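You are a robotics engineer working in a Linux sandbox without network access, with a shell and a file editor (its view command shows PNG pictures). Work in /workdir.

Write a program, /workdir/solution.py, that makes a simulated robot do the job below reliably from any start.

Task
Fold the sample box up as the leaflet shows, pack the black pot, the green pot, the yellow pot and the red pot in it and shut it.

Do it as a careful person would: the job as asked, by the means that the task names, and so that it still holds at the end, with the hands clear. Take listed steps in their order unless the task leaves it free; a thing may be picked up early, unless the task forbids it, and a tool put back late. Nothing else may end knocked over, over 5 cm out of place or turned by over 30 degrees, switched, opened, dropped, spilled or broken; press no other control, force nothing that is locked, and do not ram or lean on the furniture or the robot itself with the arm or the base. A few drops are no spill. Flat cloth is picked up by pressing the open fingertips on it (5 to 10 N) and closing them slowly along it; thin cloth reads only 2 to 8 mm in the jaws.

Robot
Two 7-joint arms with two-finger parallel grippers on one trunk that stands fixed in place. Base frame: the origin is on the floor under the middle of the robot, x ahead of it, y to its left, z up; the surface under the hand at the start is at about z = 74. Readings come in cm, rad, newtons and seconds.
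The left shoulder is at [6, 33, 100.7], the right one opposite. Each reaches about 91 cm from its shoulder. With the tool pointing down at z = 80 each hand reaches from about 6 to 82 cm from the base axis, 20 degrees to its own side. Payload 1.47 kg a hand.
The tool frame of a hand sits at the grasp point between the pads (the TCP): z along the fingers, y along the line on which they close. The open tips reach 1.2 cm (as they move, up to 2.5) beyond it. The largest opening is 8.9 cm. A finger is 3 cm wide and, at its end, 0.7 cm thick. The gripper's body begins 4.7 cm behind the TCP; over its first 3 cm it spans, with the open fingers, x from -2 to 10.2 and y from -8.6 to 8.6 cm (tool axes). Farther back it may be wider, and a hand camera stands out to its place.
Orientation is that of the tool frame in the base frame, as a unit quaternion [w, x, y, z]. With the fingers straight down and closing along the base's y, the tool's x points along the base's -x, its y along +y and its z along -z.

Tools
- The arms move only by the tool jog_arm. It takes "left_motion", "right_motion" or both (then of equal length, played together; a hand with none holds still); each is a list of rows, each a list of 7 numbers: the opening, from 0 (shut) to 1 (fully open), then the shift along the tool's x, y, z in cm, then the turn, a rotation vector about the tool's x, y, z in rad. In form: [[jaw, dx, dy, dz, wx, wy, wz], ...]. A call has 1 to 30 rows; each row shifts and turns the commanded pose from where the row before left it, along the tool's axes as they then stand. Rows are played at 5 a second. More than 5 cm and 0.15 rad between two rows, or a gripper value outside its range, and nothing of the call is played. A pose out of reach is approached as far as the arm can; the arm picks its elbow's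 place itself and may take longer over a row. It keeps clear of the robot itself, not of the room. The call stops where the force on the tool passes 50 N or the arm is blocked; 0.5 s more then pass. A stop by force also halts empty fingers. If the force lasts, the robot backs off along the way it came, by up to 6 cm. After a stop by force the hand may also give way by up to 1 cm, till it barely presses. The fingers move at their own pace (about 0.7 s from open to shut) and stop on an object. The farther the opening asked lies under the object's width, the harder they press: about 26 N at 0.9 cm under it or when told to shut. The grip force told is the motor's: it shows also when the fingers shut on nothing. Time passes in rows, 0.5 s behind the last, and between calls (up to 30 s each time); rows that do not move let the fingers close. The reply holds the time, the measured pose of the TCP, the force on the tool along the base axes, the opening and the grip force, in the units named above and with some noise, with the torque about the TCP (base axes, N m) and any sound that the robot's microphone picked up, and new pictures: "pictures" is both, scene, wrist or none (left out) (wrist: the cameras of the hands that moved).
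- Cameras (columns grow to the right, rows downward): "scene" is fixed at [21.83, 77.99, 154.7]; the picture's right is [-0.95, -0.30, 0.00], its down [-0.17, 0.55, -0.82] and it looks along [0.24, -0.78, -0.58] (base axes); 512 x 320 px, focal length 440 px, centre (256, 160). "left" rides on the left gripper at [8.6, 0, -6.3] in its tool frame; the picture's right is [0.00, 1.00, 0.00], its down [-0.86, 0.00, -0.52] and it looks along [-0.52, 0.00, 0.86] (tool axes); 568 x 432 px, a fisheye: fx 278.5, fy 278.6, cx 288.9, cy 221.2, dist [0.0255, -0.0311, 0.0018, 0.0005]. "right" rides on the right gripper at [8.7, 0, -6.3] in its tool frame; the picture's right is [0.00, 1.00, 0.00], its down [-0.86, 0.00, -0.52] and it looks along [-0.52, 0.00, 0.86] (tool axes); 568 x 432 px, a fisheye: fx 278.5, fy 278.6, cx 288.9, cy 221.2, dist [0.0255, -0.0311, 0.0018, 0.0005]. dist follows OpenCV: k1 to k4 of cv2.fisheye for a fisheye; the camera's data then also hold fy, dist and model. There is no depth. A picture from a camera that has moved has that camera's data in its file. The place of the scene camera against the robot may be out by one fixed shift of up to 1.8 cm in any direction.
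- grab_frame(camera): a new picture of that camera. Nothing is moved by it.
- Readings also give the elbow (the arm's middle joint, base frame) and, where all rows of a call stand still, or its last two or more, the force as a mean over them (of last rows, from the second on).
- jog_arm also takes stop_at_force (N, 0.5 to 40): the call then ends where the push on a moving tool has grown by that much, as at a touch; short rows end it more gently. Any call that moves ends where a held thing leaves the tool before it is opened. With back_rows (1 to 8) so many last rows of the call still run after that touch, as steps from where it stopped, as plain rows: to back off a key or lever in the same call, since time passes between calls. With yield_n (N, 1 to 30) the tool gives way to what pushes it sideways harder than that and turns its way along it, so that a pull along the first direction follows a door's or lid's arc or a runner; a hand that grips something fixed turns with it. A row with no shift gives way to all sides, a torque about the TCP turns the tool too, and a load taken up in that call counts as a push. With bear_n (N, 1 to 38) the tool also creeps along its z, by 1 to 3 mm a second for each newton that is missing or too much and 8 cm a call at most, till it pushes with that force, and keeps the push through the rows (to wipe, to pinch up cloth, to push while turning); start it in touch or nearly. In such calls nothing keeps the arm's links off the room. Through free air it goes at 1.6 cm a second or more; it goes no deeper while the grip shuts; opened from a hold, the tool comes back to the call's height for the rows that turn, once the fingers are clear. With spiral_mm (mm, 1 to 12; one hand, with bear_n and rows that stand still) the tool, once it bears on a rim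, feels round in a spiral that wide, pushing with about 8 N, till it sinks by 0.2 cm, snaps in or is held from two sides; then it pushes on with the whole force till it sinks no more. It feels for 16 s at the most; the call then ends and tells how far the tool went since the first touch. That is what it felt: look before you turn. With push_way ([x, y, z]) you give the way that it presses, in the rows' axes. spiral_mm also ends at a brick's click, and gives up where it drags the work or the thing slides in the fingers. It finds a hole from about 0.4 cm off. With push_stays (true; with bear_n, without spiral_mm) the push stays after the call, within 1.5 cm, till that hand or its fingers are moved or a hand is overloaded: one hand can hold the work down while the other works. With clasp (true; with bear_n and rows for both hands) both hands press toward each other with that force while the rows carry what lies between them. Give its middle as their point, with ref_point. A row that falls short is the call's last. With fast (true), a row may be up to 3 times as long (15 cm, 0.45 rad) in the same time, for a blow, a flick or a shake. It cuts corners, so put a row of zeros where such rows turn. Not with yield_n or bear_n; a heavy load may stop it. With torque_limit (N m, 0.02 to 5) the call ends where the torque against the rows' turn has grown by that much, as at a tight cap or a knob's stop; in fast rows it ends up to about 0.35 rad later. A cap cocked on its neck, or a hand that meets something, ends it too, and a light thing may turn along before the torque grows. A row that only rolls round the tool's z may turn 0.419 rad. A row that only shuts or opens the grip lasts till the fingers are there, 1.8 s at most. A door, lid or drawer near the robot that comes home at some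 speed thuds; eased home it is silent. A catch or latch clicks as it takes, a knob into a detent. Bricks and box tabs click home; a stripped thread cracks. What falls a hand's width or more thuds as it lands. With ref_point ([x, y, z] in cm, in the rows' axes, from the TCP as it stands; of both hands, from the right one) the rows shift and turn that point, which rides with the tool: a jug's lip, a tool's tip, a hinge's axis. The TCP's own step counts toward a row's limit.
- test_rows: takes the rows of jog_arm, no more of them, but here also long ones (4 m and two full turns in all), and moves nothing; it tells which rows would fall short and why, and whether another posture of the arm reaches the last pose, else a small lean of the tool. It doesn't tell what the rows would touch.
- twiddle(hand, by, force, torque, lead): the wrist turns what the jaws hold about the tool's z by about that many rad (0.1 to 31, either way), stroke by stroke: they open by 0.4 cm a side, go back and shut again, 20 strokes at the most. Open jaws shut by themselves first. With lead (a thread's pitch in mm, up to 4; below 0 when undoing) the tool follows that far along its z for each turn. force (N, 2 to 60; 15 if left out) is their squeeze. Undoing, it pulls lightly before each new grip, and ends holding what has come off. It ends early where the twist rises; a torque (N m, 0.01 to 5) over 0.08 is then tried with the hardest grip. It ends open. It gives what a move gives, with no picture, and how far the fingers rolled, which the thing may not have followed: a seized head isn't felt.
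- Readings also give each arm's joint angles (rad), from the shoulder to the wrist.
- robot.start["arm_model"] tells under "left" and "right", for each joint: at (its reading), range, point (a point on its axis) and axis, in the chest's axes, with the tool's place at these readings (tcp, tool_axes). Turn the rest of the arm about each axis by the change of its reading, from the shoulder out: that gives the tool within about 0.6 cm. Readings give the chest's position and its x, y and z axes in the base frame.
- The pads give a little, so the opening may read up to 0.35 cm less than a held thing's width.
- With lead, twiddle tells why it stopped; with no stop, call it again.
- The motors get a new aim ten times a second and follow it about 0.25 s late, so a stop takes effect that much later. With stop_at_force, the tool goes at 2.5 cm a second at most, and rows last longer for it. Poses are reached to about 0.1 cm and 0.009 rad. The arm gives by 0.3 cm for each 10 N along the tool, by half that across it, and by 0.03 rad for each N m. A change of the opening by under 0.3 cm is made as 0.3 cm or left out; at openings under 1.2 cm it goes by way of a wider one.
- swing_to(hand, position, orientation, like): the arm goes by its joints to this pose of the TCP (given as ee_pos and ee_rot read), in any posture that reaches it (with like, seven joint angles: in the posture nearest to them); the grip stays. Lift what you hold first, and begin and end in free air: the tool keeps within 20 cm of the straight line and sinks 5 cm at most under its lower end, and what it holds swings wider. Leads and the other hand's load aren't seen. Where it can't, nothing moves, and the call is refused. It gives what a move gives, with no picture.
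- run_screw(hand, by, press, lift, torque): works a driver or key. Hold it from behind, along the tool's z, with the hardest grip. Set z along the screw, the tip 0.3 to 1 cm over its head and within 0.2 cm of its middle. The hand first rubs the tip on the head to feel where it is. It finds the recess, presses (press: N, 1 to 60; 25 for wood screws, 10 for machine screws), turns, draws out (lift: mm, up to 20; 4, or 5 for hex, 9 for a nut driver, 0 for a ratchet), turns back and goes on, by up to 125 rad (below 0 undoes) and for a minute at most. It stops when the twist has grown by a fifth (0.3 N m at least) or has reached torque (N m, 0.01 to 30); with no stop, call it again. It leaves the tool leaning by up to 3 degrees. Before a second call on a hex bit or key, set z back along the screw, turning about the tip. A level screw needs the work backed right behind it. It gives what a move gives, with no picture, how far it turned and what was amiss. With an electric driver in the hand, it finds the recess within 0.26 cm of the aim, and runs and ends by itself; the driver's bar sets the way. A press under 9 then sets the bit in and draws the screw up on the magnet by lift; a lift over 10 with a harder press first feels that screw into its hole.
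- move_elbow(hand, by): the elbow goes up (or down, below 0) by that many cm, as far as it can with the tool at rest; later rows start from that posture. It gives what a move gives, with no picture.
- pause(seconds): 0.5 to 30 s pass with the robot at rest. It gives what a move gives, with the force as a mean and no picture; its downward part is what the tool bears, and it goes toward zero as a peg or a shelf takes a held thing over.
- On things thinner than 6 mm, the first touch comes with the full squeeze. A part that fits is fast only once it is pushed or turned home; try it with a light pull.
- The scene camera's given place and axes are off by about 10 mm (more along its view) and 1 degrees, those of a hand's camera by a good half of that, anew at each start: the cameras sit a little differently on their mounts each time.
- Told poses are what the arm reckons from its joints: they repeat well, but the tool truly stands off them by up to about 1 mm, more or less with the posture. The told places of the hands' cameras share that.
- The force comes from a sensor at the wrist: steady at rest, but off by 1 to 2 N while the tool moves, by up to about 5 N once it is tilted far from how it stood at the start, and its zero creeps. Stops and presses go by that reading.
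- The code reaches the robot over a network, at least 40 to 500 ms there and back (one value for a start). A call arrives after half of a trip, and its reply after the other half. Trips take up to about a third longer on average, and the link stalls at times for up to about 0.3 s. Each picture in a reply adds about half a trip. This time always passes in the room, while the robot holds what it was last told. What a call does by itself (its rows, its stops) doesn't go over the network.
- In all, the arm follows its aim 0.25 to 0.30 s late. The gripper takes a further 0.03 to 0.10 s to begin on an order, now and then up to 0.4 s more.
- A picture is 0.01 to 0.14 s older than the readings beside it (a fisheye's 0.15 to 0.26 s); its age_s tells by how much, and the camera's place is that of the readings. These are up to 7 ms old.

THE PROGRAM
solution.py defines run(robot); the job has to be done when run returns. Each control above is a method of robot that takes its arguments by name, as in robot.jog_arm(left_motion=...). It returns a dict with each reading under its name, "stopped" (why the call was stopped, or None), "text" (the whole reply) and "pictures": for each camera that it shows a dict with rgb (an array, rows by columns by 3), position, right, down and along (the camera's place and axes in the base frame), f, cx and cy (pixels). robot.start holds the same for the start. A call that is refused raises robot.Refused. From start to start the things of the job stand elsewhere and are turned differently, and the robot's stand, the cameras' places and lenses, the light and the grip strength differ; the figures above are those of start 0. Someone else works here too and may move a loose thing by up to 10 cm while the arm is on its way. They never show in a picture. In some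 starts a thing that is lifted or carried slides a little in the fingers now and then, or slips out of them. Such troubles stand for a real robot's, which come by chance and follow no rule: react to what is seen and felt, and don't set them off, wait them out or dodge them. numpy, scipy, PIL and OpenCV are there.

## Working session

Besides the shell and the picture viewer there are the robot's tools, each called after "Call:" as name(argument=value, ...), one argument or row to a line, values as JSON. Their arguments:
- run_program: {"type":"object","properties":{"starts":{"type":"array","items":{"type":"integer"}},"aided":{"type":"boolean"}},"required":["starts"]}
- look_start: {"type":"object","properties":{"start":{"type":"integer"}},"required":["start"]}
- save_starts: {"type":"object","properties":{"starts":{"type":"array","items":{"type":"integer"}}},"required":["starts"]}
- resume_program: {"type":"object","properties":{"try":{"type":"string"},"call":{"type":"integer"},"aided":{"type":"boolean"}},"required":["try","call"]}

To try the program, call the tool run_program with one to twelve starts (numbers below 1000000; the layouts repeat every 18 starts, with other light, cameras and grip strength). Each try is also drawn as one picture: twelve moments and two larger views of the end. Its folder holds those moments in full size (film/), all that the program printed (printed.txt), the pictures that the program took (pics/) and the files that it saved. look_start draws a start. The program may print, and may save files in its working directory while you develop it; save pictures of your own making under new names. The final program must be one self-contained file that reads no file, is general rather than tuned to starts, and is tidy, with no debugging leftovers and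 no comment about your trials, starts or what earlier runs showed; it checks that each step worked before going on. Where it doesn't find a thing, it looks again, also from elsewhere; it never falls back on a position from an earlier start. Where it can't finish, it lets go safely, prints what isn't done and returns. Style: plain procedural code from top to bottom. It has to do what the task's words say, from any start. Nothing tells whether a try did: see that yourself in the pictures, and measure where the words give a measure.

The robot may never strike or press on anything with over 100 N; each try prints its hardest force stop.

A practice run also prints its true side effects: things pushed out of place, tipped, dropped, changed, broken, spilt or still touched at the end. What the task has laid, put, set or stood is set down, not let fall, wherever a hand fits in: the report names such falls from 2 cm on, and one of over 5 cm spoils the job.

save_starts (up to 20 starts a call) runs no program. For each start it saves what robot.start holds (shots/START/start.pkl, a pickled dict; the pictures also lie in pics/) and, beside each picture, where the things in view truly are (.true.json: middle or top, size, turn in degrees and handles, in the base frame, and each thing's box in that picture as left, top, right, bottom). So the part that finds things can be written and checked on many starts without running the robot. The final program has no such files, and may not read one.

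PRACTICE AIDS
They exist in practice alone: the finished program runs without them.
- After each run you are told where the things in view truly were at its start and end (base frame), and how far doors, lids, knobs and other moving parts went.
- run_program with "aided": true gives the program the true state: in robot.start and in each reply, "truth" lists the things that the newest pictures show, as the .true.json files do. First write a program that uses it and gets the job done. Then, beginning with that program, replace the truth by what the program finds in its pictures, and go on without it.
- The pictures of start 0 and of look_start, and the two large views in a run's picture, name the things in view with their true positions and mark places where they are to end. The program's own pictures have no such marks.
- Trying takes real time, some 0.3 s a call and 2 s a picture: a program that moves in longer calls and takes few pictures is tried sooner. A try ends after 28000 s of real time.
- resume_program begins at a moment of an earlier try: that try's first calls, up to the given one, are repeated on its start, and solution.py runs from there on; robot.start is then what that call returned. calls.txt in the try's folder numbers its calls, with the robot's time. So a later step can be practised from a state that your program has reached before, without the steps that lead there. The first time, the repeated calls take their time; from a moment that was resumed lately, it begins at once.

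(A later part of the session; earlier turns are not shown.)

Call:
run_program(
  starts=[1],
)

```text
start 1: the program ran to its end; ended at 17 s after 8 calls; force stops 0; side effects: none; picture: runs/002_start1/film.png
truly, at the start (base frame, cm): sample box middle [34.7, -13.6, 74.1], turned -6.0 degrees; black pot middle [54.8, -4.4, 75.2], turned -26.0 degrees; sample box inside top [34.8, -13.5, 74.3], turned -6.0 degrees; green pot middle [50.2, 19.9, 75.2], turned 35.0 degrees; yellow pot middle [55.1, 7.9, 75.2], turned -29.0 degrees; red pot middle [54.4, -12.2, 75.2], turned 117.0 degrees; sample box right front ear middle [44.3, -25.9, 74.1], turned to -0.0 degrees (shut 90.0, open 0.0); sample box right side middle [45.4, -14.7, 74.1], turned to -0.0 degrees (shut 90.0, open 0.0); sample box front wall middle [33.6, -24.8, 74.1], turned to -0.0 degrees (shut 90.0, open 0.0); sample box lid flap middle [38.0, 18.4, 74.1], turned to 0.0 degrees (shut 90.0, open 0.0); sample box wall top middle [33.3, -27.7, 74.1], turned to -0.0 degrees (shut 90.0, open 0.0); sample box inner wall middle [33.0, -30.5, 74.1], turned to -0.0 degrees (shut 90.0, open 0.0); sample box right lid wing middle [46.6, 7.5, 74.1], turned to 0.0 degrees (shut 90.0, open 0.0); sample box lid middle [37.0, 8.2, 74.1], turned to 0.0 degrees (shut 90.0, open 0.0); sample box left lid wing middle [27.4, 9.5, 74.1], turned to 0.0 degrees (shut 90.0, open 0.0); sample box right back ear middle [46.5, -3.6, 74.1], turned to 0.0 degrees (shut 90.0, open 0.0)
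truly, at the end (base frame, cm): sample box middle [34.7, -13.6, 74.1], turned -6.0 degrees; black pot middle [54.8, -4.4, 75.2], turned -26.0 degrees; sample box inside top [34.8, -13.5, 74.3], turned -6.0 degrees; green pot middle [50.2, 19.9, 75.2], turned 35.0 degrees; yellow pot middle [55.1, 7.9, 75.2], turned -29.0 degrees; red pot middle [54.4, -12.2, 75.2], turned 117.0 degrees; sample box leaflet middle [71.0, 1.9, 87.3], turned -91.0 degrees; sample box right lid wing middle [46.6, 7.5, 74.1], turned to 0.0 degrees (shut 90.0, open 0.0); sample box right back ear middle [46.5, -3.6, 74.1], turned to 0.0 degrees (shut 90.0, open 0.0); sample box lid middle [37.0, 8.2, 74.1], turned to 0.0 degrees (shut 90.0, open 0.0); sample box lid flap middle [38.0, 18.4, 74.1], turned to 0.0 degrees (shut 90.0, open 0.0); sample box back wall middle [35.9, -2.5, 74.1], turned to -0.0 degrees (shut 90.0, open 0.0); sample box right side middle [45.4, -14.7, 74.1], turned to -0.0 degrees (shut 90.0, open 0.0); sample box left lid wing middle [27.4, 9.5, 74.1], turned to 0.0 degrees (shut 90.0, open 0.0); sample box left back ear middle [25.2, -1.4, 74.1], turned to 0.0 degrees (shut 90.0, open 0.0); sample box right front ear middle [44.3, -25.9, 74.1], turned to -0.0 degrees (shut 90.0, open 0.0)
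truly, parts that move: sample box right front ear turns from 90 (shut) to 0 (open) degrees: -0 at the start, -0 to -0 on the way, -0 at the end; sample box right side turns from 90 (shut) to 0 (open) degrees: -0 at the start, -0 to -0 on the way, -0 at the end; sample box front wall turns from 90 (shut) to 0 (open) degrees: -0 at the start, -0 to -0 on the way, -0 at the end; sample box lid flap turns from 90 (shut) to 0 (open) degrees: 0 at the start, 0 to 0 on the way, 0 at the end; sample box wall top turns from 90 (shut) to 0 (open) degrees: -0 at the start, -0 to -0 on the way, -0 at the end; sample box inner wall turns from 90 (shut) to 0 (open) degrees: -0 at the start, -0 to -0 on the way, -0 at the end; sample box right lid wing turns from 90 (shut) to 0 (open) degrees: 0 at the start, 0 to 0 on the way, 0 at the end; sample box lid turns from 90 (shut) to 0 (open) degrees: 0 at the start, 0 to 0 on the way, 0 at the end
left -> [ 35.  35. 108.] [34.99, 34.95, 108.03] [-0.2, -0.4, -0.1] None
right -> [ 52.   0. 102.] [52.05, -0.12, 102.05] [0.6, -0.7, 1.6] None
clock: 5.0
left_ee_pos: [35.02, 34.91, 108.03]
left_ee_rot: [0.0, 0.0, 1.0, 0.0]
left_force: [-0.1, -0.5, -0.2]
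left_moment: [0.07, -0.02, 0.01]
left_grip_width: 8.88
left_gripper_force: 0.1
left_joint angles: [0.525, -0.712, -0.393, 2.269, -0.253, 1.546, -2.913]
left_elbow: [-6.39, 42.5, 126.09]
right_ee_pos: [52.05, -0.12, 102.05]
right_ee_rot: [0.215, 0.003, 0.977, -0.001]
right_force: [0.6, -0.7, 1.6]
right_moment: [0.07, 0.14, 0.03]
right_grip_width: 8.88
right_gripper_force: 0.0
right_joint angles: [1.932, 0.192, -1.297, 1.948, -0.113, 0.801, -2.398]
right_elbow: [8.3, -24.7, 129.19]
right joints allow a turn about the tool's z of: [6.283, -0.698]
chest position: [-0.0, -0.02, 100.71]
chest axes: [[1.0, 0.0001, -0.0001], [-0.0001, 1.0, 0.0002], [0.0001, -0.0002, 1.0]]
right -> [ 64.   9. 102.] [63.84, 9.16, 102.1] [0.3, 0.1, 1.2] None
right -> [ 64.   0. 102.] [64.15, 0.01, 101.97] [0.5, -0.3, 1.2] None
right -> [ 64.  -9. 102.] [63.87, -8.86, 101.94] [0.2, -0.1, 1.5] None
right -> [59. -9. 92.] [59.09, -9.11, 92.09] [0.1, -0.2, 1.4] None
right -> [59.  0. 92.] [59.04, -0.01, 91.97] [0.4, -0.3, 1.1] None
right -> [59.  9. 92.] [58.97, 8.93, 92.15] [0.1, -0.3, 1.2] None
```

```bash
cd /workdir; ls runs/002_start1 runs/002_start1/*; cat runs/002_start1/calls.txt; python3 -c "
from PIL import Image
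import glob
fs=sorted(glob.glob('runs/002_start1/pics/*right.png'))[-6:]
W=Image.new('RGB',(568*3,432*2))
for j,f in enumerate(fs): W.paste(Image.open(f).rotate(180),((j%3)*568,(j//3)*432))
W.save('tmp/a.png')
"
```

```text
runs/002_start1/calls.txt
runs/002_start1/film.png
runs/002_start1/printed.txt
runs/002_start1/solution.py

runs/002_start1:
calls.txt
film
film.png
pics
printed.txt
solution.py

runs/002_start1/film:
00_0s.png
01_0s.png
02_5s.png
03_5s.png
04_5s.png
05_10s.png
06_10s.png
07_17s.png
08_17s.png
09_17s.png
10_17s.png
11_17s.png

runs/002_start1/pics:
000_left.json
000_left.png
000_right.json
000_right.png
000_scene.json
000_scene.png
002_right.json
002_right.png
002_scene.json
002_scene.png
003_right.json
003_right.png
004_right.json
004_right.png
006_right.json
006_right.png
007_right.json
007_right.png
008_right.json
008_right.png
009_right.json
009_right.png
1 2.8 s jog_arm
2 5.0 s jog_arm
3 7.7 s jog_arm
4 10.1 s jog_arm
5 11.6 s jog_arm
6 13.1 s jog_arm
7 14.7 s jog_arm
8 17.1 s jog_arm
```

View /workdir/tmp/a.png

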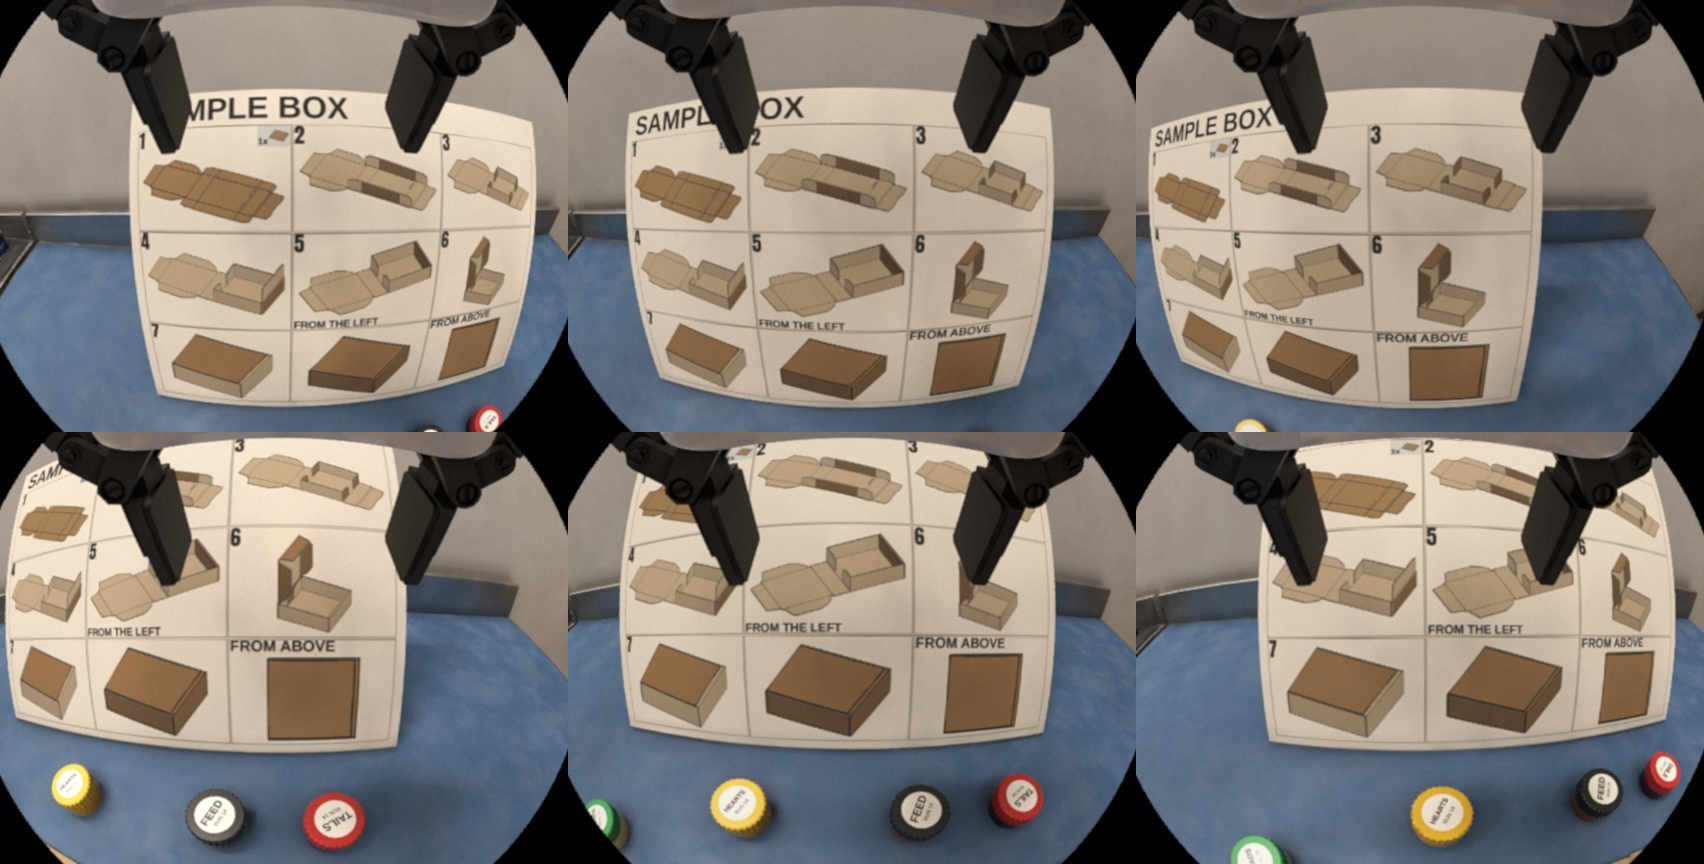

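View /workdir/runs/002_start1/film.png

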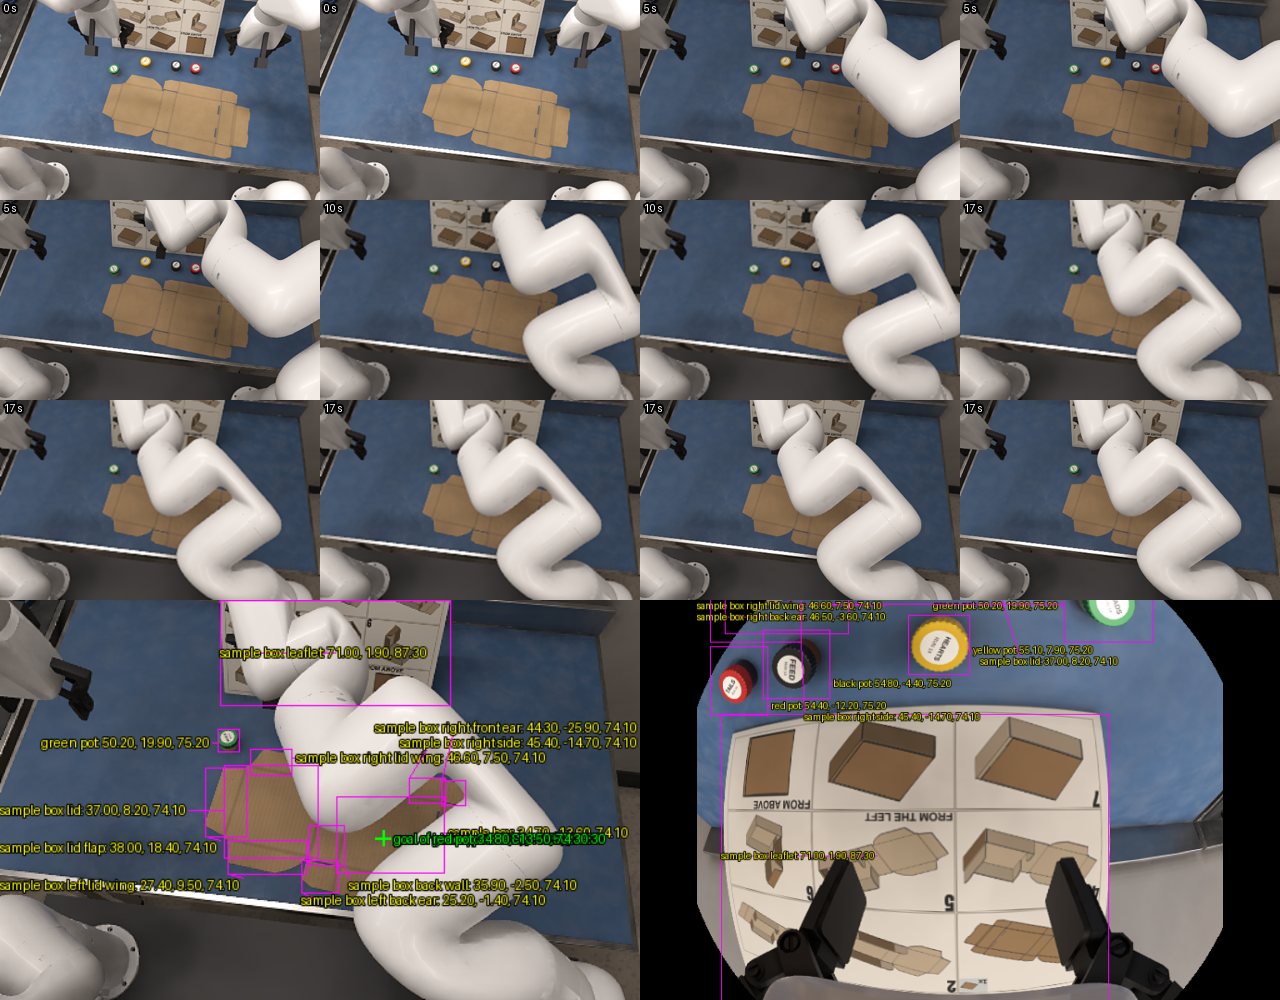

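```bash
cd /workdir; python3 -c "
from PIL import Image
a=Image.open('tmp/a.png')
W=Image.new('RGB',(1600,1200))
cr=[(740,130,920,220),(1360,130,1540,230),(1250,545,1430,635),(735,525,915,625),(250,525,380,640),(1270,635,1420,740),(755,635,905,740),(250,640,380,745)]
for j,c in enumerate(cr):
    im=a.crop(c); s=min(530/im.width,400/im.height); W.paste(im.resize((int(im.width*s),int(im.height*s)),Image.LANCZOS),((j%3)*533,(j//3)*400))
W.save('tmp/b.png')
"
```

```text
(no output)
```

View /workdir/tmp/b.png

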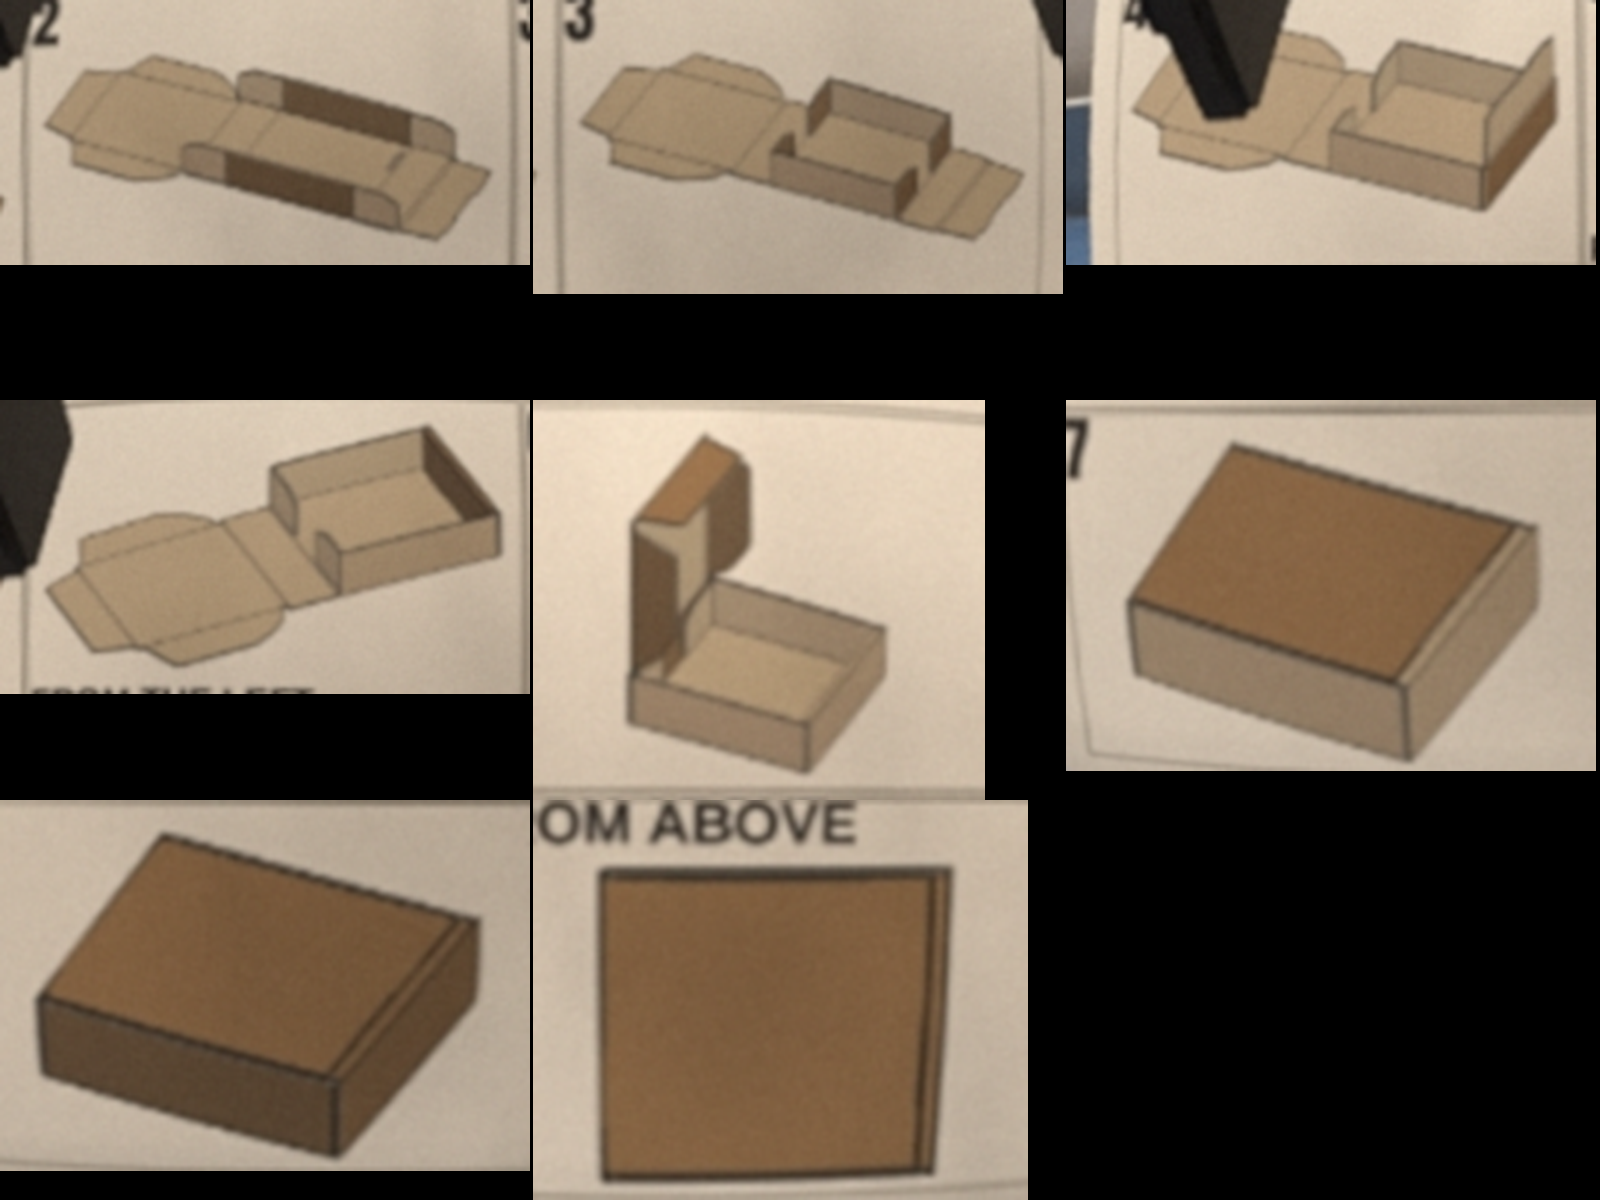

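```bash
cd /workdir; cat > lib1.py <<'EOF'
import numpy as np, cv2, pickle
from scipy.spatial.transform import Rotation as Rot
S={'log':[]}
HANDS=('left','right')
DOWN=np.array([[-1,0,0],[0,1,0],[0,0,-1.]])
def Rz(a): return Rot.from_euler('z',a,degrees=True).as_matrix()
def Ry(a): return Rot.from_euler('y',a,degrees=True).as_matrix()
def Rx(a): return Rot.from_euler('x',a,degrees=True).as_matrix()
def pose(h):
    r=S['r']; q=r[h+'_ee_rot']
    return np.array(r[h+'_ee_pos'],float), Rot.from_quat([q[1],q[2],q[3],q[0]]).as_matrix()
def begin(robot):
    S['robot']=robot; S['r']=robot.start; S['n']=0
    S['cmd']={h:(*pose(h),min(1.,robot.start[h+'_grip_width']/8.88)) for h in HANDS}
def sync(h):
    S['cmd'][h]=(*pose(h),S['cmd'][h][2])
def note(r,tag,hs):
    S['r']=r; S['n']+=1
    s=f"{S['n']} t={r['clock']} {tag}"
    for h in hs:
        p,R=pose(h); c=S['cmd'][h]
        s+=f" | {h[0]} p={np.round(p,2).tolist()} e={np.round(p-c[0],2).tolist()} {np.degrees(Rot.from_matrix(R.T@c[1]).magnitude()):.1f} F={r[h+'_force']} w={r[h+'_grip_width']} q={np.round(r[h+'_joint angles'],1).tolist()}"
    if r['stopped']: s+=' STOP '+str(r['stopped'])
    for l in r['text'].split('\n'):
        if not any(l.startswith(k) for k in ('left_','right_','chest','clock')): s+=' ## '+l
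    print(s)
    S['log'].append((tag,{k:v for k,v in r.items()},dict(S['cmd'])))
def save():
    pickle.dump(S['log'],open('log.pkl','wb'))
def move(tag='',step=4.,turn=0.14,**kw):
    """left/right: a list of key poses (p,R,jaw)"""
    keys={h:kw.pop(h) for h in HANDS if h in kw}
    keys={h:(k if isinstance(k,list) else [k]) for h,k in keys.items()}
    rows={h:[] for h in keys}; cur={h:S['cmd'][h] for h in keys}; way={h:[] for h in keys}
    for i in range(max(len(k) for k in keys.values())):
        n=1; goal={}
        for h,k in keys.items():
            p,R,j=k[min(i,len(k)-1)]; p=np.array(p,float); p0,R0,j0=cur[h]
            w=Rot.from_matrix(R0.T@R).as_rotvec(); goal[h]=(p,R,j,w)
            n=max(n,int(np.ceil(np.linalg.norm(p-p0)/step-1e-6)),int(np.ceil(np.linalg.norm(w)/turn-1e-6)))
        for h in keys:
            p,R,j,w=goal[h]; p0,Rc,j0=cur[h]
            for m in range(n):
                rows[h].append([float(x) for x in [j,*(Rc.T@(p-p0)/n),*(w/n)]]); Rc=Rc@Rot.from_rotvec(w/n).as_matrix()
                way[h].append((p0+(p-p0)*(m+1)/n,Rc,j))
            cur[h]=(p,R,j)
    N=len(next(iter(rows.values()))); pics=kw.pop('pictures',None)
    for a in range(0,N,30):
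        extra={'pictures':pics} if pics and a+30>=N else {}
        r=S['robot'].jog_arm(**{h+'_motion':rows[h][a:a+30] for h in rows},**kw,**extra)
        for h in rows: S['cmd'][h]=way[h][min(a+29,N-1)]
        note(r,tag,list(rows))
        if r['stopped'] or 'bear_n' in kw or 'yield_n' in kw:
            for h in rows: sync(h)
        if r['stopped']: break
    return r
def rest(t=0.5,tag='rest'):
    r=S['robot'].pause(seconds=t); note(r,tag,HANDS); return r
def grab(c):
    r=S['robot'].grab_frame(camera=c); S['log'].append(('grab',dict(r),dict(S['cmd']))); return r
def hinges(r):
    return {t['name'][11:]:t['now'] for t in r.get('truth',[]) if 'now' in t} 
EOF
cat lib1.py > solution.py; cat >> solution.py <<'EOF'
def run(robot):
    begin(robot)
    move('apart',left=([40,30,104],DOWN,1),right=([42,-20,104],DOWN,1))
    for y in (25,12):
        move('blank',left=([46,y,90],Ry(28)@DOWN,1),pictures='wrist')
    move('apart',left=([40,35,104],DOWN,1))
    for y in (-14,0):
        move('blank',right=([46,y,90],Ry(28)@DOWN,1),pictures='wrist')
    for j in (1,.75,.5,.25,0):
        move('above',right=([42,-30,77.5],DOWN,j))
        rest()
        r=move('touch',right=([42,-30,74],DOWN,j),step=.15,stop_at_force=3)
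        if j==1: print(r['text'])
        rest()
        r=move('zero',right=S['cmd']['right'])
    move('up',right=([42,-12,92],DOWN,0))
    RL=Rx(-55)@Rz(-90)@DOWN
    move('look',left=([42,25,104],Rz(90)@DOWN,1))
    move('look',left=([42,25,104],Rz(180)@DOWN,1))
    move('look',left=([42,25,104],Rz(270)@DOWN,1))
    move('look',left=([42,12,96],RL,1),pictures='wrist')
    for a in (0,90):
        for j in (0,.5,1):
            move('jaw',right=[([42,-12,92],Rz(a)@DOWN,j)]*4)
            r=grab('left')
    print({k:(v if k!='pictures' else list(v)) for k,v in r.items()})
    save()
EOF
```

```text
(no output)
```

Call:
run_program(
  starts=[6],
  aided=true,
)

```text
start 6: the program ran to its end; ended at 79 s after 48 calls; force stops 0; side effects: none; picture: runs/003_start6/film.png
truly, at the start (base frame, cm): sample box middle [43.3, 0.1, 74.1], turned 0.0 degrees; black pot middle [64.6, 12.4, 75.2], turned 44.0 degrees; sample box inside top [43.3, 0.3, 74.3], turned 0.0 degrees; green pot middle [66.7, -5.2, 75.2], turned 45.0 degrees; yellow pot middle [63.0, -26.1, 75.2], turned 1.0 degrees; red pot middle [66.8, -14.3, 75.2], turned 59.0 degrees; sample box inner wall middle [43.3, -16.9, 74.1], turned to -0.0 degrees (shut 90.0, open 0.0); sample box wall top middle [43.3, -14.0, 74.1], turned to -0.0 degrees (shut 90.0, open 0.0); sample box front wall middle [43.3, -11.1, 74.1], turned to -0.0 degrees (shut 90.0, open 0.0); sample box left front ear middle [32.6, -11.1, 74.1], turned to -0.0 degrees (shut 90.0, open 0.0); sample box right front ear middle [54.0, -11.2, 74.1], turned to -0.0 degrees (shut 90.0, open 0.0); sample box left back ear middle [32.6, 11.3, 74.1], turned to 0.0 degrees (shut 90.0, open 0.0); sample box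 back wall middle [43.3, 11.3, 74.1], turned to -0.0 degrees (shut 90.0, open 0.0); sample box left lid wing middle [33.7, 22.4, 74.1], turned to 0.0 degrees (shut 90.0, open 0.0); sample box lid middle [43.4, 22.0, 74.1], turned to 0.0 degrees (shut 90.0, open 0.0); sample box left side middle [32.6, 0.1, 74.1], turned to -0.0 degrees (shut 90.0, open 0.0)
truly, at the end (base frame, cm): sample box middle [43.3, 0.1, 74.1], turned 0.0 degrees; black pot middle [64.6, 12.4, 75.2], turned 44.0 degrees; sample box inside top [43.3, 0.3, 74.3], turned 0.0 degrees; green pot middle [66.7, -5.2, 75.2], turned 45.0 degrees; yellow pot middle [63.0, -26.1, 75.2], turned 1.0 degrees; red pot middle [66.8, -14.3, 75.2], turned 59.0 degrees; sample box front wall middle [43.3, -11.1, 74.1], turned to -0.0 degrees (shut 90.0, open 0.0); sample box wall top middle [43.3, -14.0, 74.1], turned to -0.0 degrees (shut 90.0, open 0.0); sample box inner wall middle [43.3, -16.9, 74.1], turned to -0.0 degrees (shut 90.0, open 0.0); sample box left front ear middle [32.6, -11.1, 74.1], turned to -0.0 degrees (shut 90.0, open 0.0); sample box right front ear middle [54.0, -11.2, 74.1], turned to -0.0 degrees (shut 90.0, open 0.0); sample box back wall middle [43.3, 11.3, 74.1], turned to -0.0 degrees (shut 90.0, open 0.0); sample box left side middle [32.6, 0.1, 74.1], turned to -0.0 degrees (shut 90.0, open 0.0); sample box left back ear middle [32.6, 11.3, 74.1], turned to 0.0 degrees (shut 90.0, open 0.0); sample box lid middle [43.4, 22.0, 74.1], turned to 0.0 degrees (shut 90.0, open 0.0); sample box right side middle [54.0, 0.1, 74.1], turned to -0.0 degrees (shut 90.0, open 0.0)
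truly, parts that move: sample box inner wall turns from 90 (shut) to 0 (open) degrees: -0 at the start, -0 to -0 on the way, -0 at the end; sample box wall top turns from 90 (shut) to 0 (open) degrees: -0 at the start, -0 to -0 on the way, -0 at the end; sample box front wall turns from 90 (shut) to 0 (open) degrees: -0 at the start, -0 to -0 on the way, -0 at the end; sample box left front ear turns from 90 (shut) to 0 (open) degrees: -0 at the start, -0 to -0 on the way, -0 at the end; sample box right front ear turns from 90 (shut) to 0 (open) degrees: -0 at the start, -0 to -0 on the way, -0 at the end; sample box left back ear turns from 90 (shut) to 0 (open) degrees: 0 at the start, 0 to 0 on the way, 0 at the end; sample box back wall turns from 90 (shut) to 0 (open) degrees: -0 at the start, -0 to -0 on the way, -0 at the end; sample box left lid wing turns from 90 (shut) to 0 (open) degrees: 0 at the start, 0 to 0 on the way, 0 at the end
.6, 12.4, 75.2], 'size': [4.0, 4.0, 2.5], 'yaw': 44.0, 'tilt': 0, 'foot_top_z': [74.0, 76.5]}, {'name': 'sample box inside', 'top': [43.3, 0.3, 74.3], 'size': [13.6, 13.6], 'yaw': 0.0}, {'name': 'green pot', 'centre': [66.7, -5.2, 75.2], 'size': [4.0, 4.0, 2.5], 'yaw': 45.0, 'tilt': 0, 'foot_top_z': [74.0, 76.5]}, {'name': 'yellow pot', 'centre': [63.0, -26.1, 75.2], 'size': [4.0, 4.0, 2.5], 'yaw': 1.0, 'tilt': 0, 'foot_top_z': [74.0, 76.5]}, {'name': 'red pot', 'centre': [66.8, -14.3, 75.2], 'size': [4.0, 4.0, 2.5], 'yaw': 59.0, 'tilt': 0, 'foot_top_z': [74.0, 76.5]}, {'name': 'sample box front wall', 'centre': [43.3, -11.1, 74.1], 'moves': 'turns', 'axis': [-1.0, 0.0, 0.0], 'pivot': [43.3, -8.6, 74.1], 'now': -0.0, 'shut_open': [90.0, 0.0]}, {'name': 'sample box wall top', 'centre': [43.3, -14.0, 74.1], 'moves': 'turns', 'axis':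 [-1.0, 0.0, 0.0], 'pivot': [43.3, -13.7, 74.1], 'now': -0.0, 'shut_open': [90.0, 0.0]}, {'name': 'sample box inner wall', 'centre': [43.3, -16.9, 74.1], 'handles': [[43.3, -18.6, 74.1]], 'moves': 'turns', 'axis': [-1.0, 0.0, 0.0], 'pivot': [43.3, -14.3, 74.1], 'now': -0.0, 'shut_open': [90.0, 0.0]}, {'name': 'sample box left front ear', 'centre': [32.6, -11.1, 74.1], 'handles': [[33.6, -13.4, 74.1]], 'moves': 'turns', 'axis': [-1.0, 0.0, 0.0], 'pivot': [32.5, -8.2, 74.1], 'now': -0.0, 'shut_open': [90.0, 0.0]}, {'name': 'sample box right front ear', 'centre': [54.0, -11.2, 74.1], 'handles': [[53.5, -13.4, 74.1]], 'moves': 'turns', 'axis': [-1.0, 0.0, 0.0], 'pivot': [54.1, -8.2, 74.1], 'now': -0.0, 'shut_open': [90.0, 0.0]}, {'name': 'sample box back wall', 'centre': [43.3, 11.3, 74.1], 'moves': 'turns', 'axis': [1.0, 0.0, 0.0], 'pivot': [43.3, 8.8, 74.1], 'now': -0.0, 'shut_open': [90.0, 0.0]}, {'name': 'sample box left side', 'centre': [32.6, 0.1, 74.1], 'moves': 'turns', 'axis': [0.0, 1.0, 0.0], 'pivot': [35.2, 0.1, 74.1], 'now': -0.0, 'shut_open': [90.0, 0.0]}, {'name': 'sample box left back ear', 'centre': [32.6, 11.3, 74.1], 'handles': [[33.7, 13.5, 74.1]], 'moves': 'turns', 'axis': [1.0, 0.0, 0.0], 'pivot': [32.6, 8.5, 74.1], 'now': 0.0, 'shut_open': [90.0, 0.0]}, {'name': 'sample box lid', 'centre': [43.4, 22.0, 74.1], 'moves': 'turns', 'axis': [1.0, 0.0, 0.0], 'pivot': [43.4, 13.9, 74.1], 'now': 0.0, 'shut_open': [90.0, 0.0]}, {'name': 'sample box right side', 'centre': [54.0, 0.1, 74.1], 'moves': 'turns', 'axis': [0.0, -1.0, 0.0], 'pivot': [51.5, 0.1, 74.1], 'now': -0.0, 'shut_open': [90.0, 0.0]}], 'pictures': ['left']}
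```

```bash
cd /workdir; ls runs/003_start6 runs/003_start6/pics | grep -v json | tr '\n' ' '; head -n -1 runs/003_start6/printed.txt | cut -c1-260
```

```text
runs/003_start6: calls.txt film film.png log.pkl pics printed.txt solution.py  runs/003_start6/pics: 000_left.png 000_right.png 000_scene.png 002_left.png 003_left.png 006_right.png 007_right.png 045_left.png 047_left.png 050_left.png 052_left.png 055_left.png 057_left.png 059_left.png 1 t=1.7 apart | l p=[39.98, 30.0, 104.02] e=[-0.02, 0.0, 0.02] 0.3 F=[0.1, 0.0, 0.3] w=8.89 q=[0.9, -0.6, -0.6, 2.3, -0.3, 1.4, -2.7] | r p=[42.02, -20.08, 104.0] e=[0.02, -0.08, 0.0] 0.1 F=[-0.2, 0.0, 0.0] w=8.89 q=[1.4, -0.5, -0.8, 2.1, -0.4, 1.4, -2.4] ## l
2 t=3.9 blank | l p=[46.01, 25.01, 90.0] e=[0.01, 0.01, 0.0] 0.3 F=[-0.2, 0.6, 0.6] w=8.89 q=[0.4, 0.3, -0.3, 1.9, 0.1, 1.5, -3.1] ## left joints allow a turn about the tool's z of: [0.0, -6.283]
3 t=5.5 blank | l p=[45.99, 12.04, 90.05] e=[-0.01, 0.04, 0.05] 0.2 F=[0.7, 0.5, 0.4] w=8.89 q=[0.5, 0.4, -0.1, 1.7, 0.2, 1.5, -2.8] ## left joints allow a turn about the tool's z of: [0.175, -6.283]
4 t=7.7 apart | l p=[39.96, 35.11, 103.98] e=[-0.04, 0.11, -0.02] 0.3 F=[-0.2, -0.3, 0.7] w=8.89 q=[0.3, -0.5, -0.3, 2.3, -0.2, 1.3, -3.0] ## left joints allow a turn about the tool's z of: [1.222, -6.283]
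5 t=9.6 blank | r p=[46.02, -13.99, 89.96] e=[0.02, 0.01, -0.04] 0.2 F=[-0.3, 0.7, -0.6] w=8.89 q=[1.0, 0.5, -0.8, 1.8, 0.4, 1.6, -3.1] ## right joints allow a turn about the tool's z of: [6.283, 0.0]
6 t=11.2 blank | r p=[46.0, -0.07, 90.05] e=[0.0, -0.07, 0.05] 0.3 F=[0.2, -0.1, -0.4] w=8.89 q=[1.1, 0.7, -0.7, 1.4, 0.6, 1.7, -2.8] ## right joints allow a turn about the tool's z of: [6.109, -0.175]
7 t=14.0 above | r p=[41.99, -29.97, 77.59] e=[-0.01, 0.03, 0.09] 0.1 F=[0.1, 0.3, 0.6] w=8.89 q=[0.1, 0.0, -0.1, 2.6, 0.0, 0.5, -3.1] ## right joints allow a turn about the tool's z of: [6.109, 0.0]
8 t=15.2 rest | l p=[39.97, 35.02, 104.01] e=[-0.03, 0.02, 0.01] 0.2 F=[0.0, 0.0, 0.1] w=8.89 q=[0.3, -0.5, -0.3, 2.3, -0.2, 1.4, -3.0] | r p=[41.98, -29.97, 77.56] e=[-0.02, 0.03, 0.06] 0.1 F=[-0.1, 0.3, 0.4] w=8.89 q=[0.1, 0.0, -0.1, 2.6, 0.0, 0.5, -3.1]
9 t=19.4 touch | r p=[41.97, -29.99, 75.22] e=[-0.03, 0.01, 1.22] 0.1 F=[0.0, 0.0, 0.6] w=8.89 q=[0.1, 0.1, -0.1, 2.6, 0.0, 0.4, -3.1] STOP stopped in row 18 (right hand): the force on the tool changed by as much as was asked; the commanded pose now lies on th
clock: 19.4
left_ee_pos: [39.97, 35.02, 104.01]
left_ee_rot: [-0.001, -0.001, 1.0, -0.001]
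left_force: [0.0, 0.0, 0.1]
left_moment: [0.0, 0.0, 0.0]
left_grip_width: 8.89
left_gripper_force: 0.0
left_joint angles: [0.344, -0.503, -0.323, 2.276, -0.155, 1.351, -3.046]
left_elbow: [-2.59, 37.82, 128.78]
right_ee_pos: [41.97, -29.99, 75.22]
right_ee_rot: [-0.001, 0.0, 1.0, 0.0]
right_force: [0.0, 0.0, 0.6]
right_moment: [0.01, 0.01, 0.01]
right_grip_width: 8.89
right_gripper_force: 0.1
right_joint angles: [0.138, 0.129, -0.051, 2.644, 0.019, 0.37, -3.072]
right_elbow: [14.9, -32.01, 129.1]
right joints allow a turn about the tool's z of: [6.283, 0.0]
chest position: [0.0, -0.01, 100.72]
chest axes: [[1.0, 0.0, 0.0], [0.0, 1.0, 0.0], [0.0, 0.0, 1.0]]
stopped in row 18 (right hand): the force on the tool changed by as much as was asked; the commanded pose now lies on the row's line, as far along as the tool got
10 t=20.5 rest | l p=[39.97, 35.02, 104.01] e=[-0.03, 0.02, 0.01] 0.2 F=[0.1, 0.0, -0.1] w=8.89 q=[0.3, -0.5, -0.3, 2.3, -0.2, 1.4, -3.0] | r p=[41.98, -29.99, 75.22] e=[0.01, 0.0, 0.0] 0.0 F=[0.1, -0.1, 0.7] w=8.89 q=[0.1, 0.1, -0.1, 2.6, 0.0, 0.4, -3.1]
11 t=21.4 zero | r p=[41.98, -29.99, 75.22] e=[0.01, 0.0, 0.0] 0.0 F=[-0.1, 0.1, 0.5] w=8.89 q=[0.1, 0.1, -0.1, 2.6, 0.0, 0.4, -3.1] ## right joints allow a turn about the tool's z of: [6.283, 0.0]
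12 t=22.9 above | r p=[42.0, -29.96, 77.48] e=[0.0, 0.04, -0.02] 0.1 F=[-0.1, 0.3, 0.3] w=6.67 q=[0.1, 0.1, -0.1, 2.6, 0.0, 0.4, -3.1] ## right joints allow a turn about the tool's z of: [6.109, 0.0]
13 t=24.1 rest | l p=[39.97, 35.02, 104.01] e=[-0.03, 0.02, 0.01] 0.2 F=[0.2, -0.1, 0.2] w=8.89 q=[0.3, -0.5, -0.3, 2.3, -0.2, 1.4, -3.0] | r p=[42.0, -29.96, 77.48] e=[0.0, 0.04, -0.02] 0.1 F=[0.1, 0.1, 0.3] w=6.67 q=[0.1, 0.1, -0.1, 2.6, 0.0, 0.4, -3.1]
14 t=27.3 touch | r p=[42.02, -29.96, 75.96] e=[0.02, 0.04, 1.96] 0.1 F=[0.0, 0.0, 0.7] w=6.67 q=[0.1, 0.1, -0.0, 2.6, 0.0, 0.4, -3.1] STOP stopped in row 13 (right hand): the force on the tool changed by as much as was asked; the commanded pose now lies on th
15 t=28.4 rest | l p=[39.97, 35.02, 104.01] e=[-0.03, 0.02, 0.01] 0.2 F=[0.1, 0.0, 0.0] w=8.89 q=[0.3, -0.5, -0.3, 2.3, -0.2, 1.4, -3.0] | r p=[42.03, -29.96, 75.96] e=[0.01, 0.0, 0.0] 0.0 F=[-0.2, 0.1, 0.8] w=6.67 q=[0.1, 0.1, -0.0, 2.6, 0.0, 0.4, -3.1]
16 t=29.4 zero | r p=[42.03, -29.96, 75.96] e=[0.01, 0.0, 0.0] 0.0 F=[0.1, 0.1, 0.7] w=6.67 q=[0.1, 0.1, -0.0, 2.6, 0.0, 0.4, -3.1] ## right joints allow a turn about the tool's z of: [6.283, 0.0]
17 t=30.9 above | r p=[41.92, -30.04, 77.47] e=[-0.08, -0.04, -0.03] 0.2 F=[0.6, 0.1, 0.6] w=4.45 q=[0.1, 0.0, -0.0, 2.6, 0.0, 0.4, -3.1] ## right joints allow a turn about the tool's z of: [6.109, 0.0]
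18 t=32.1 rest | l p=[39.97, 35.02, 104.01] e=[-0.03, 0.02, 0.01] 0.2 F=[-0.1, 0.1, 0.3] w=8.89 q=[0.3, -0.5, -0.3, 2.3, -0.2, 1.4, -3.0] | r p=[41.93, -30.04, 77.47] e=[-0.07, -0.04, -0.03] 0.2 F=[0.3, -0.1, 0.6] w=4.45 q=[0.1, 0.0, -0.0, 2.6, 0.0, 0.4, -3.1]
19 t=34.6 touch | r p=[41.98, -30.02, 76.39] e=[-0.02, -0.02, 2.39] 0.2 F=[0.5, -0.4, 0.9] w=4.45 q=[0.1, 0.1, -0.0, 2.6, 0.0, 0.4, -3.1] STOP stopped in row 9 (right hand): the force on the tool changed by as much as was asked; the commanded pose now lies on 
20 t=35.8 rest | l p=[39.97, 35.02, 104.01] e=[-0.03, 0.02, 0.01] 0.2 F=[-0.1, 0.0, 0.0] w=8.89 q=[0.3, -0.5, -0.3, 2.3, -0.2, 1.4, -3.0] | r p=[41.97, -30.02, 76.39] e=[-0.01, 0.0, 0.0] 0.0 F=[0.4, -0.4, 1.0] w=4.45 q=[0.1, 0.1, -0.0, 2.6, 0.0, 0.4, -3.1]
21 t=36.7 zero | r p=[41.97, -30.02, 76.39] e=[-0.01, 0.0, 0.0] 0.0 F=[0.6, -0.4, 1.1] w=4.45 q=[0.1, 0.1, -0.0, 2.6, 0.0, 0.4, -3.1] ## right joints allow a turn about the tool's z of: [6.283, 0.0]
22 t=38.1 above | r p=[41.97, -30.02, 77.49] e=[-0.03, -0.02, -0.01] 0.2 F=[0.4, 0.0, 0.5] w=2.22 q=[0.1, 0.0, -0.0, 2.6, 0.0, 0.4, -3.1] ## right joints allow a turn about the tool's z of: [6.109, 0.0]
23 t=39.3 rest | l p=[39.97, 35.02, 104.01] e=[-0.03, 0.02, 0.01] 0.2 F=[-0.1, 0.1, 0.0] w=8.89 q=[0.3, -0.5, -0.3, 2.3, -0.2, 1.4, -3.0] | r p=[41.96, -30.02, 77.49] e=[-0.04, -0.02, -0.01] 0.2 F=[0.4, 0.1, 0.4] w=2.22 q=[0.1, 0.0, -0.0, 2.6, 0.0, 0.4, -3.1]
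24 t=41.7 touch | r p=[42.01, -30.01, 76.52] e=[0.01, -0.01, 2.52] 0.2 F=[0.8, -0.3, 0.8] w=2.22 q=[0.1, 0.1, -0.0, 2.6, 0.0, 0.4, -3.1] STOP stopped in row 9 (right hand): the force on the tool changed by as much as was asked; the commanded pose now lies on t
25 t=42.9 rest | l p=[39.97, 35.02, 104.01] e=[-0.03, 0.02, 0.01] 0.2 F=[0.0, 0.1, 0.2] w=8.89 q=[0.3, -0.5, -0.3, 2.3, -0.2, 1.4, -3.0] | r p=[42.0, -30.01, 76.52] e=[-0.01, 0.0, 0.0] 0.0 F=[0.6, -0.1, 0.7] w=2.22 q=[0.1, 0.1, -0.0, 2.6, 0.0, 0.4, -3.1]
26 t=43.8 zero | r p=[42.0, -30.01, 76.52] e=[-0.01, 0.0, 0.0] 0.0 F=[0.4, -0.2, 0.5] w=2.22 q=[0.1, 0.1, -0.0, 2.6, 0.0, 0.4, -3.1] ## right joints allow a turn about the tool's z of: [6.283, 0.0]
27 t=44.7 above | r p=[41.96, -30.0, 77.46] e=[-0.04, 0.0, -0.04] 0.4 F=[0.2, 0.3, 0.5] w=0.0 q=[0.1, 0.1, -0.0, 2.6, 0.0, 0.5, -3.1] ## right joints allow a turn about the tool's z of: [6.109, 0.0]
28 t=45.9 rest | l p=[39.97, 35.02, 104.01] e=[-0.03, 0.02, 0.01] 0.2 F=[-0.3, 0.0, -0.1] w=8.89 q=[0.3, -0.5, -0.3, 2.3, -0.2, 1.4, -3.0] | r p=[42.0, -29.99, 77.5] e=[0.0, 0.01, 0.0] 0.4 F=[0.3, 0.0, 0.8] w=0.0 q=[0.1, 0.1, -0.0, 2.6, 0.0, 0.5, -3.1]
29 t=48.4 touch | r p=[42.0, -30.0, 76.46] e=[0.0, 0.0, 2.46] 0.4 F=[0.3, -0.1, 1.1] w=0.0 q=[0.1, 0.1, -0.0, 2.6, 0.0, 0.4, -3.1] STOP stopped in row 9 (right hand): the force on the tool changed by as much as was asked; the commanded pose now lies on the row
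30 t=49.6 rest | l p=[39.97, 35.02, 104.01] e=[-0.03, 0.02, 0.01] 0.2 F=[0.0, 0.0, -0.1] w=8.89 q=[0.3, -0.5, -0.3, 2.3, -0.2, 1.4, -3.0] | r p=[42.0, -30.0, 76.46] e=[0.0, 0.0, 0.0] 0.0 F=[0.1, 0.1, 0.9] w=0.0 q=[0.1, 0.1, -0.0, 2.6, 0.0, 0.4, -3.1]
31 t=50.5 zero | r p=[42.0, -30.0, 76.46] e=[0.0, 0.0, 0.0] 0.0 F=[-0.1, -0.1, 0.9] w=0.0 q=[0.1, 0.1, -0.0, 2.6, 0.0, 0.4, -3.1] ## right joints allow a turn about the tool's z of: [6.283, 0.0]
32 t=52.4 up | r p=[41.9, -11.99, 91.96] e=[-0.1, 0.01, -0.04] 0.3 F=[0.3, 0.2, 0.1] w=0.0 q=[0.3, -0.1, 0.2, 2.3, 0.0, 0.9, -2.6] ## right joints allow a turn about the tool's z of: [5.76, -0.349]
33 t=55.5 look | l p=[42.04, 25.06, 104.0] e=[0.04, 0.06, 0.0] 0.2 F=[0.0, 0.3, 0.0] w=8.89 q=[0.2, -0.4, 0.0, 2.2, 0.0, 1.3, -1.4] ## left joints allow a turn about the tool's z of: [1.745, -5.585]
34 t=58.6 look | l p=[41.99, 25.0, 104.06] e=[-0.01, 0.0, 0.06] 0.4 F=[-0.1, 0.5, -0.2] w=8.89 q=[-0.1, -0.4, 0.2, 2.2, 0.1, 1.3, 0.1] ## left joints allow a turn about the tool's z of: [3.316, -4.014]
35 t=61.8 look | l p=[42.02, 25.09, 103.99] e=[0.02, 0.09, -0.01] 0.5 F=[-0.4, 0.1, 0.1] w=8.89 q=[-0.4, -0.4, 0.5, 2.2, 0.2, 1.3, 1.6] ## left joints allow a turn about the tool's z of: [4.887, -2.443]
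36 t=64.1 look | l p=[42.04, 12.01, 96.02] e=[0.04, 0.01, 0.02] 0.3 F=[-1.0, -0.1, -0.5] w=8.89 q=[-0.2, -0.2, 0.3, 2.5, 1.2, 1.2, 1.0] ## left joints allow a turn about the tool's z of: [4.014, -2.094]
37 t=65.7 jaw | r p=[41.94, -12.01, 91.98] e=[-0.06, -0.01, -0.02] 0.2 F=[0.5, -0.1, 0.7] w=0.0 q=[0.3, -0.1, 0.2, 2.3, 0.0, 0.9, -2.6] ## right joints allow a turn about the tool's z of: [5.76, -0.349]
38 t=67.9 jaw | r p=[41.94, -12.01, 91.98] e=[-0.06, -0.01, -0.02] 0.2 F=[0.0, 0.0, 0.7] w=4.49 q=[0.3, -0.1, 0.2, 2.3, 0.0, 0.9, -2.6] ## right joints allow a turn about the tool's z of: [5.76, -0.349]
39 t=70.0 jaw | r p=[41.94, -12.01, 91.98] e=[-0.06, -0.01, -0.02] 0.2 F=[0.2, -0.2, 0.6] w=8.85 q=[0.3, -0.1, 0.2, 2.3, 0.0, 0.9, -2.6] ## right joints allow a turn about the tool's z of: [5.76, -0.349]
40 t=74.2 jaw | r p=[41.85, -11.88, 91.99] e=[-0.15, 0.12, -0.01] 7.3 F=[0.3, -0.1, 0.7] w=0.0 q=[2.7, -2.0, -0.8, 2.2, -1.6, 2.4, -3.1] ## right hand out of reach, approached as far as the arm can: row 12 (row 12: joint 2, 7 at its end (1 is at the shoulder);
41 t=76.3 jaw | r p=[41.85, -11.94, 91.96] e=[-0.15, 0.06, -0.04] 7.4 F=[0.2, 0.1, 0.8] w=4.41 q=[2.7, -2.0, -0.8, 2.2, -1.6, 2.4, -3.1] ## right joints allow a turn about the tool's z of: [6.109, 0.0]
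42 t=78.5 jaw | r p=[41.85, -11.94, 91.96] e=[-0.15, 0.06, -0.04] 7.4 F=[0.0, 0.0, 0.7] w=8.85 q=[2.7, -2.0, -0.8, 2.2, -1.6, 2.4, -3.1] ## right joints allow a turn about the tool's z of: [6.109, 0.0]
```

```bash
cd /workdir; cat > mont.py <<'EOF'
import sys,glob
from PIL import Image, ImageDraw
def mont(fs,cols=3,out='tmp/a.png',s=1.,crop=None):
    ims=[Image.open(f).convert('RGB') for f in fs]
    if crop: ims=[i.crop(crop) for i in ims]
    w=int(max(i.width for i in ims)*s);h=int(max(i.height for i in ims)*s)
    W=Image.new('RGB',(w*cols,h*((len(ims)+cols-1)//cols)))
    for j,(im,f) in enumerate(zip(ims,fs)):
        im=im.resize((int(im.width*s),int(im.height*s)),Image.LANCZOS); ImageDraw.Draw(im).text((3,3),f.split('/')[-1][:-4],fill=(255,255,0))
        W.paste(im,((j%cols)*w,(j//cols)*h))
    W.save(out)
if __name__=='__main__':
    d=sorted(glob.glob(f'runs/{int(sys.argv[1]):03d}_*'))[0]
    fs=[f for f in sorted(glob.glob(d+'/pics/*.png')) if not f.split('/')[-1].startswith('000')]
    fs=eval('fs['+sys.argv[2]+']') if ':' in sys.argv[2] else [fs[int(i)] for i in sys.argv[2].split(',')]
    print(len(fs)); mont(fs,int(sys.argv[3]),s=float(sys.argv[4]),crop=eval(sys.argv[5]) if len(sys.argv)>5 else None)
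EOF
python3 mont.py 3 5: 3 2 '(140,20,420,300)'; cp tmp/a.png tmp/b.png; python3 mont.py 3 :4 2 1.3
```

```text
6
4
```

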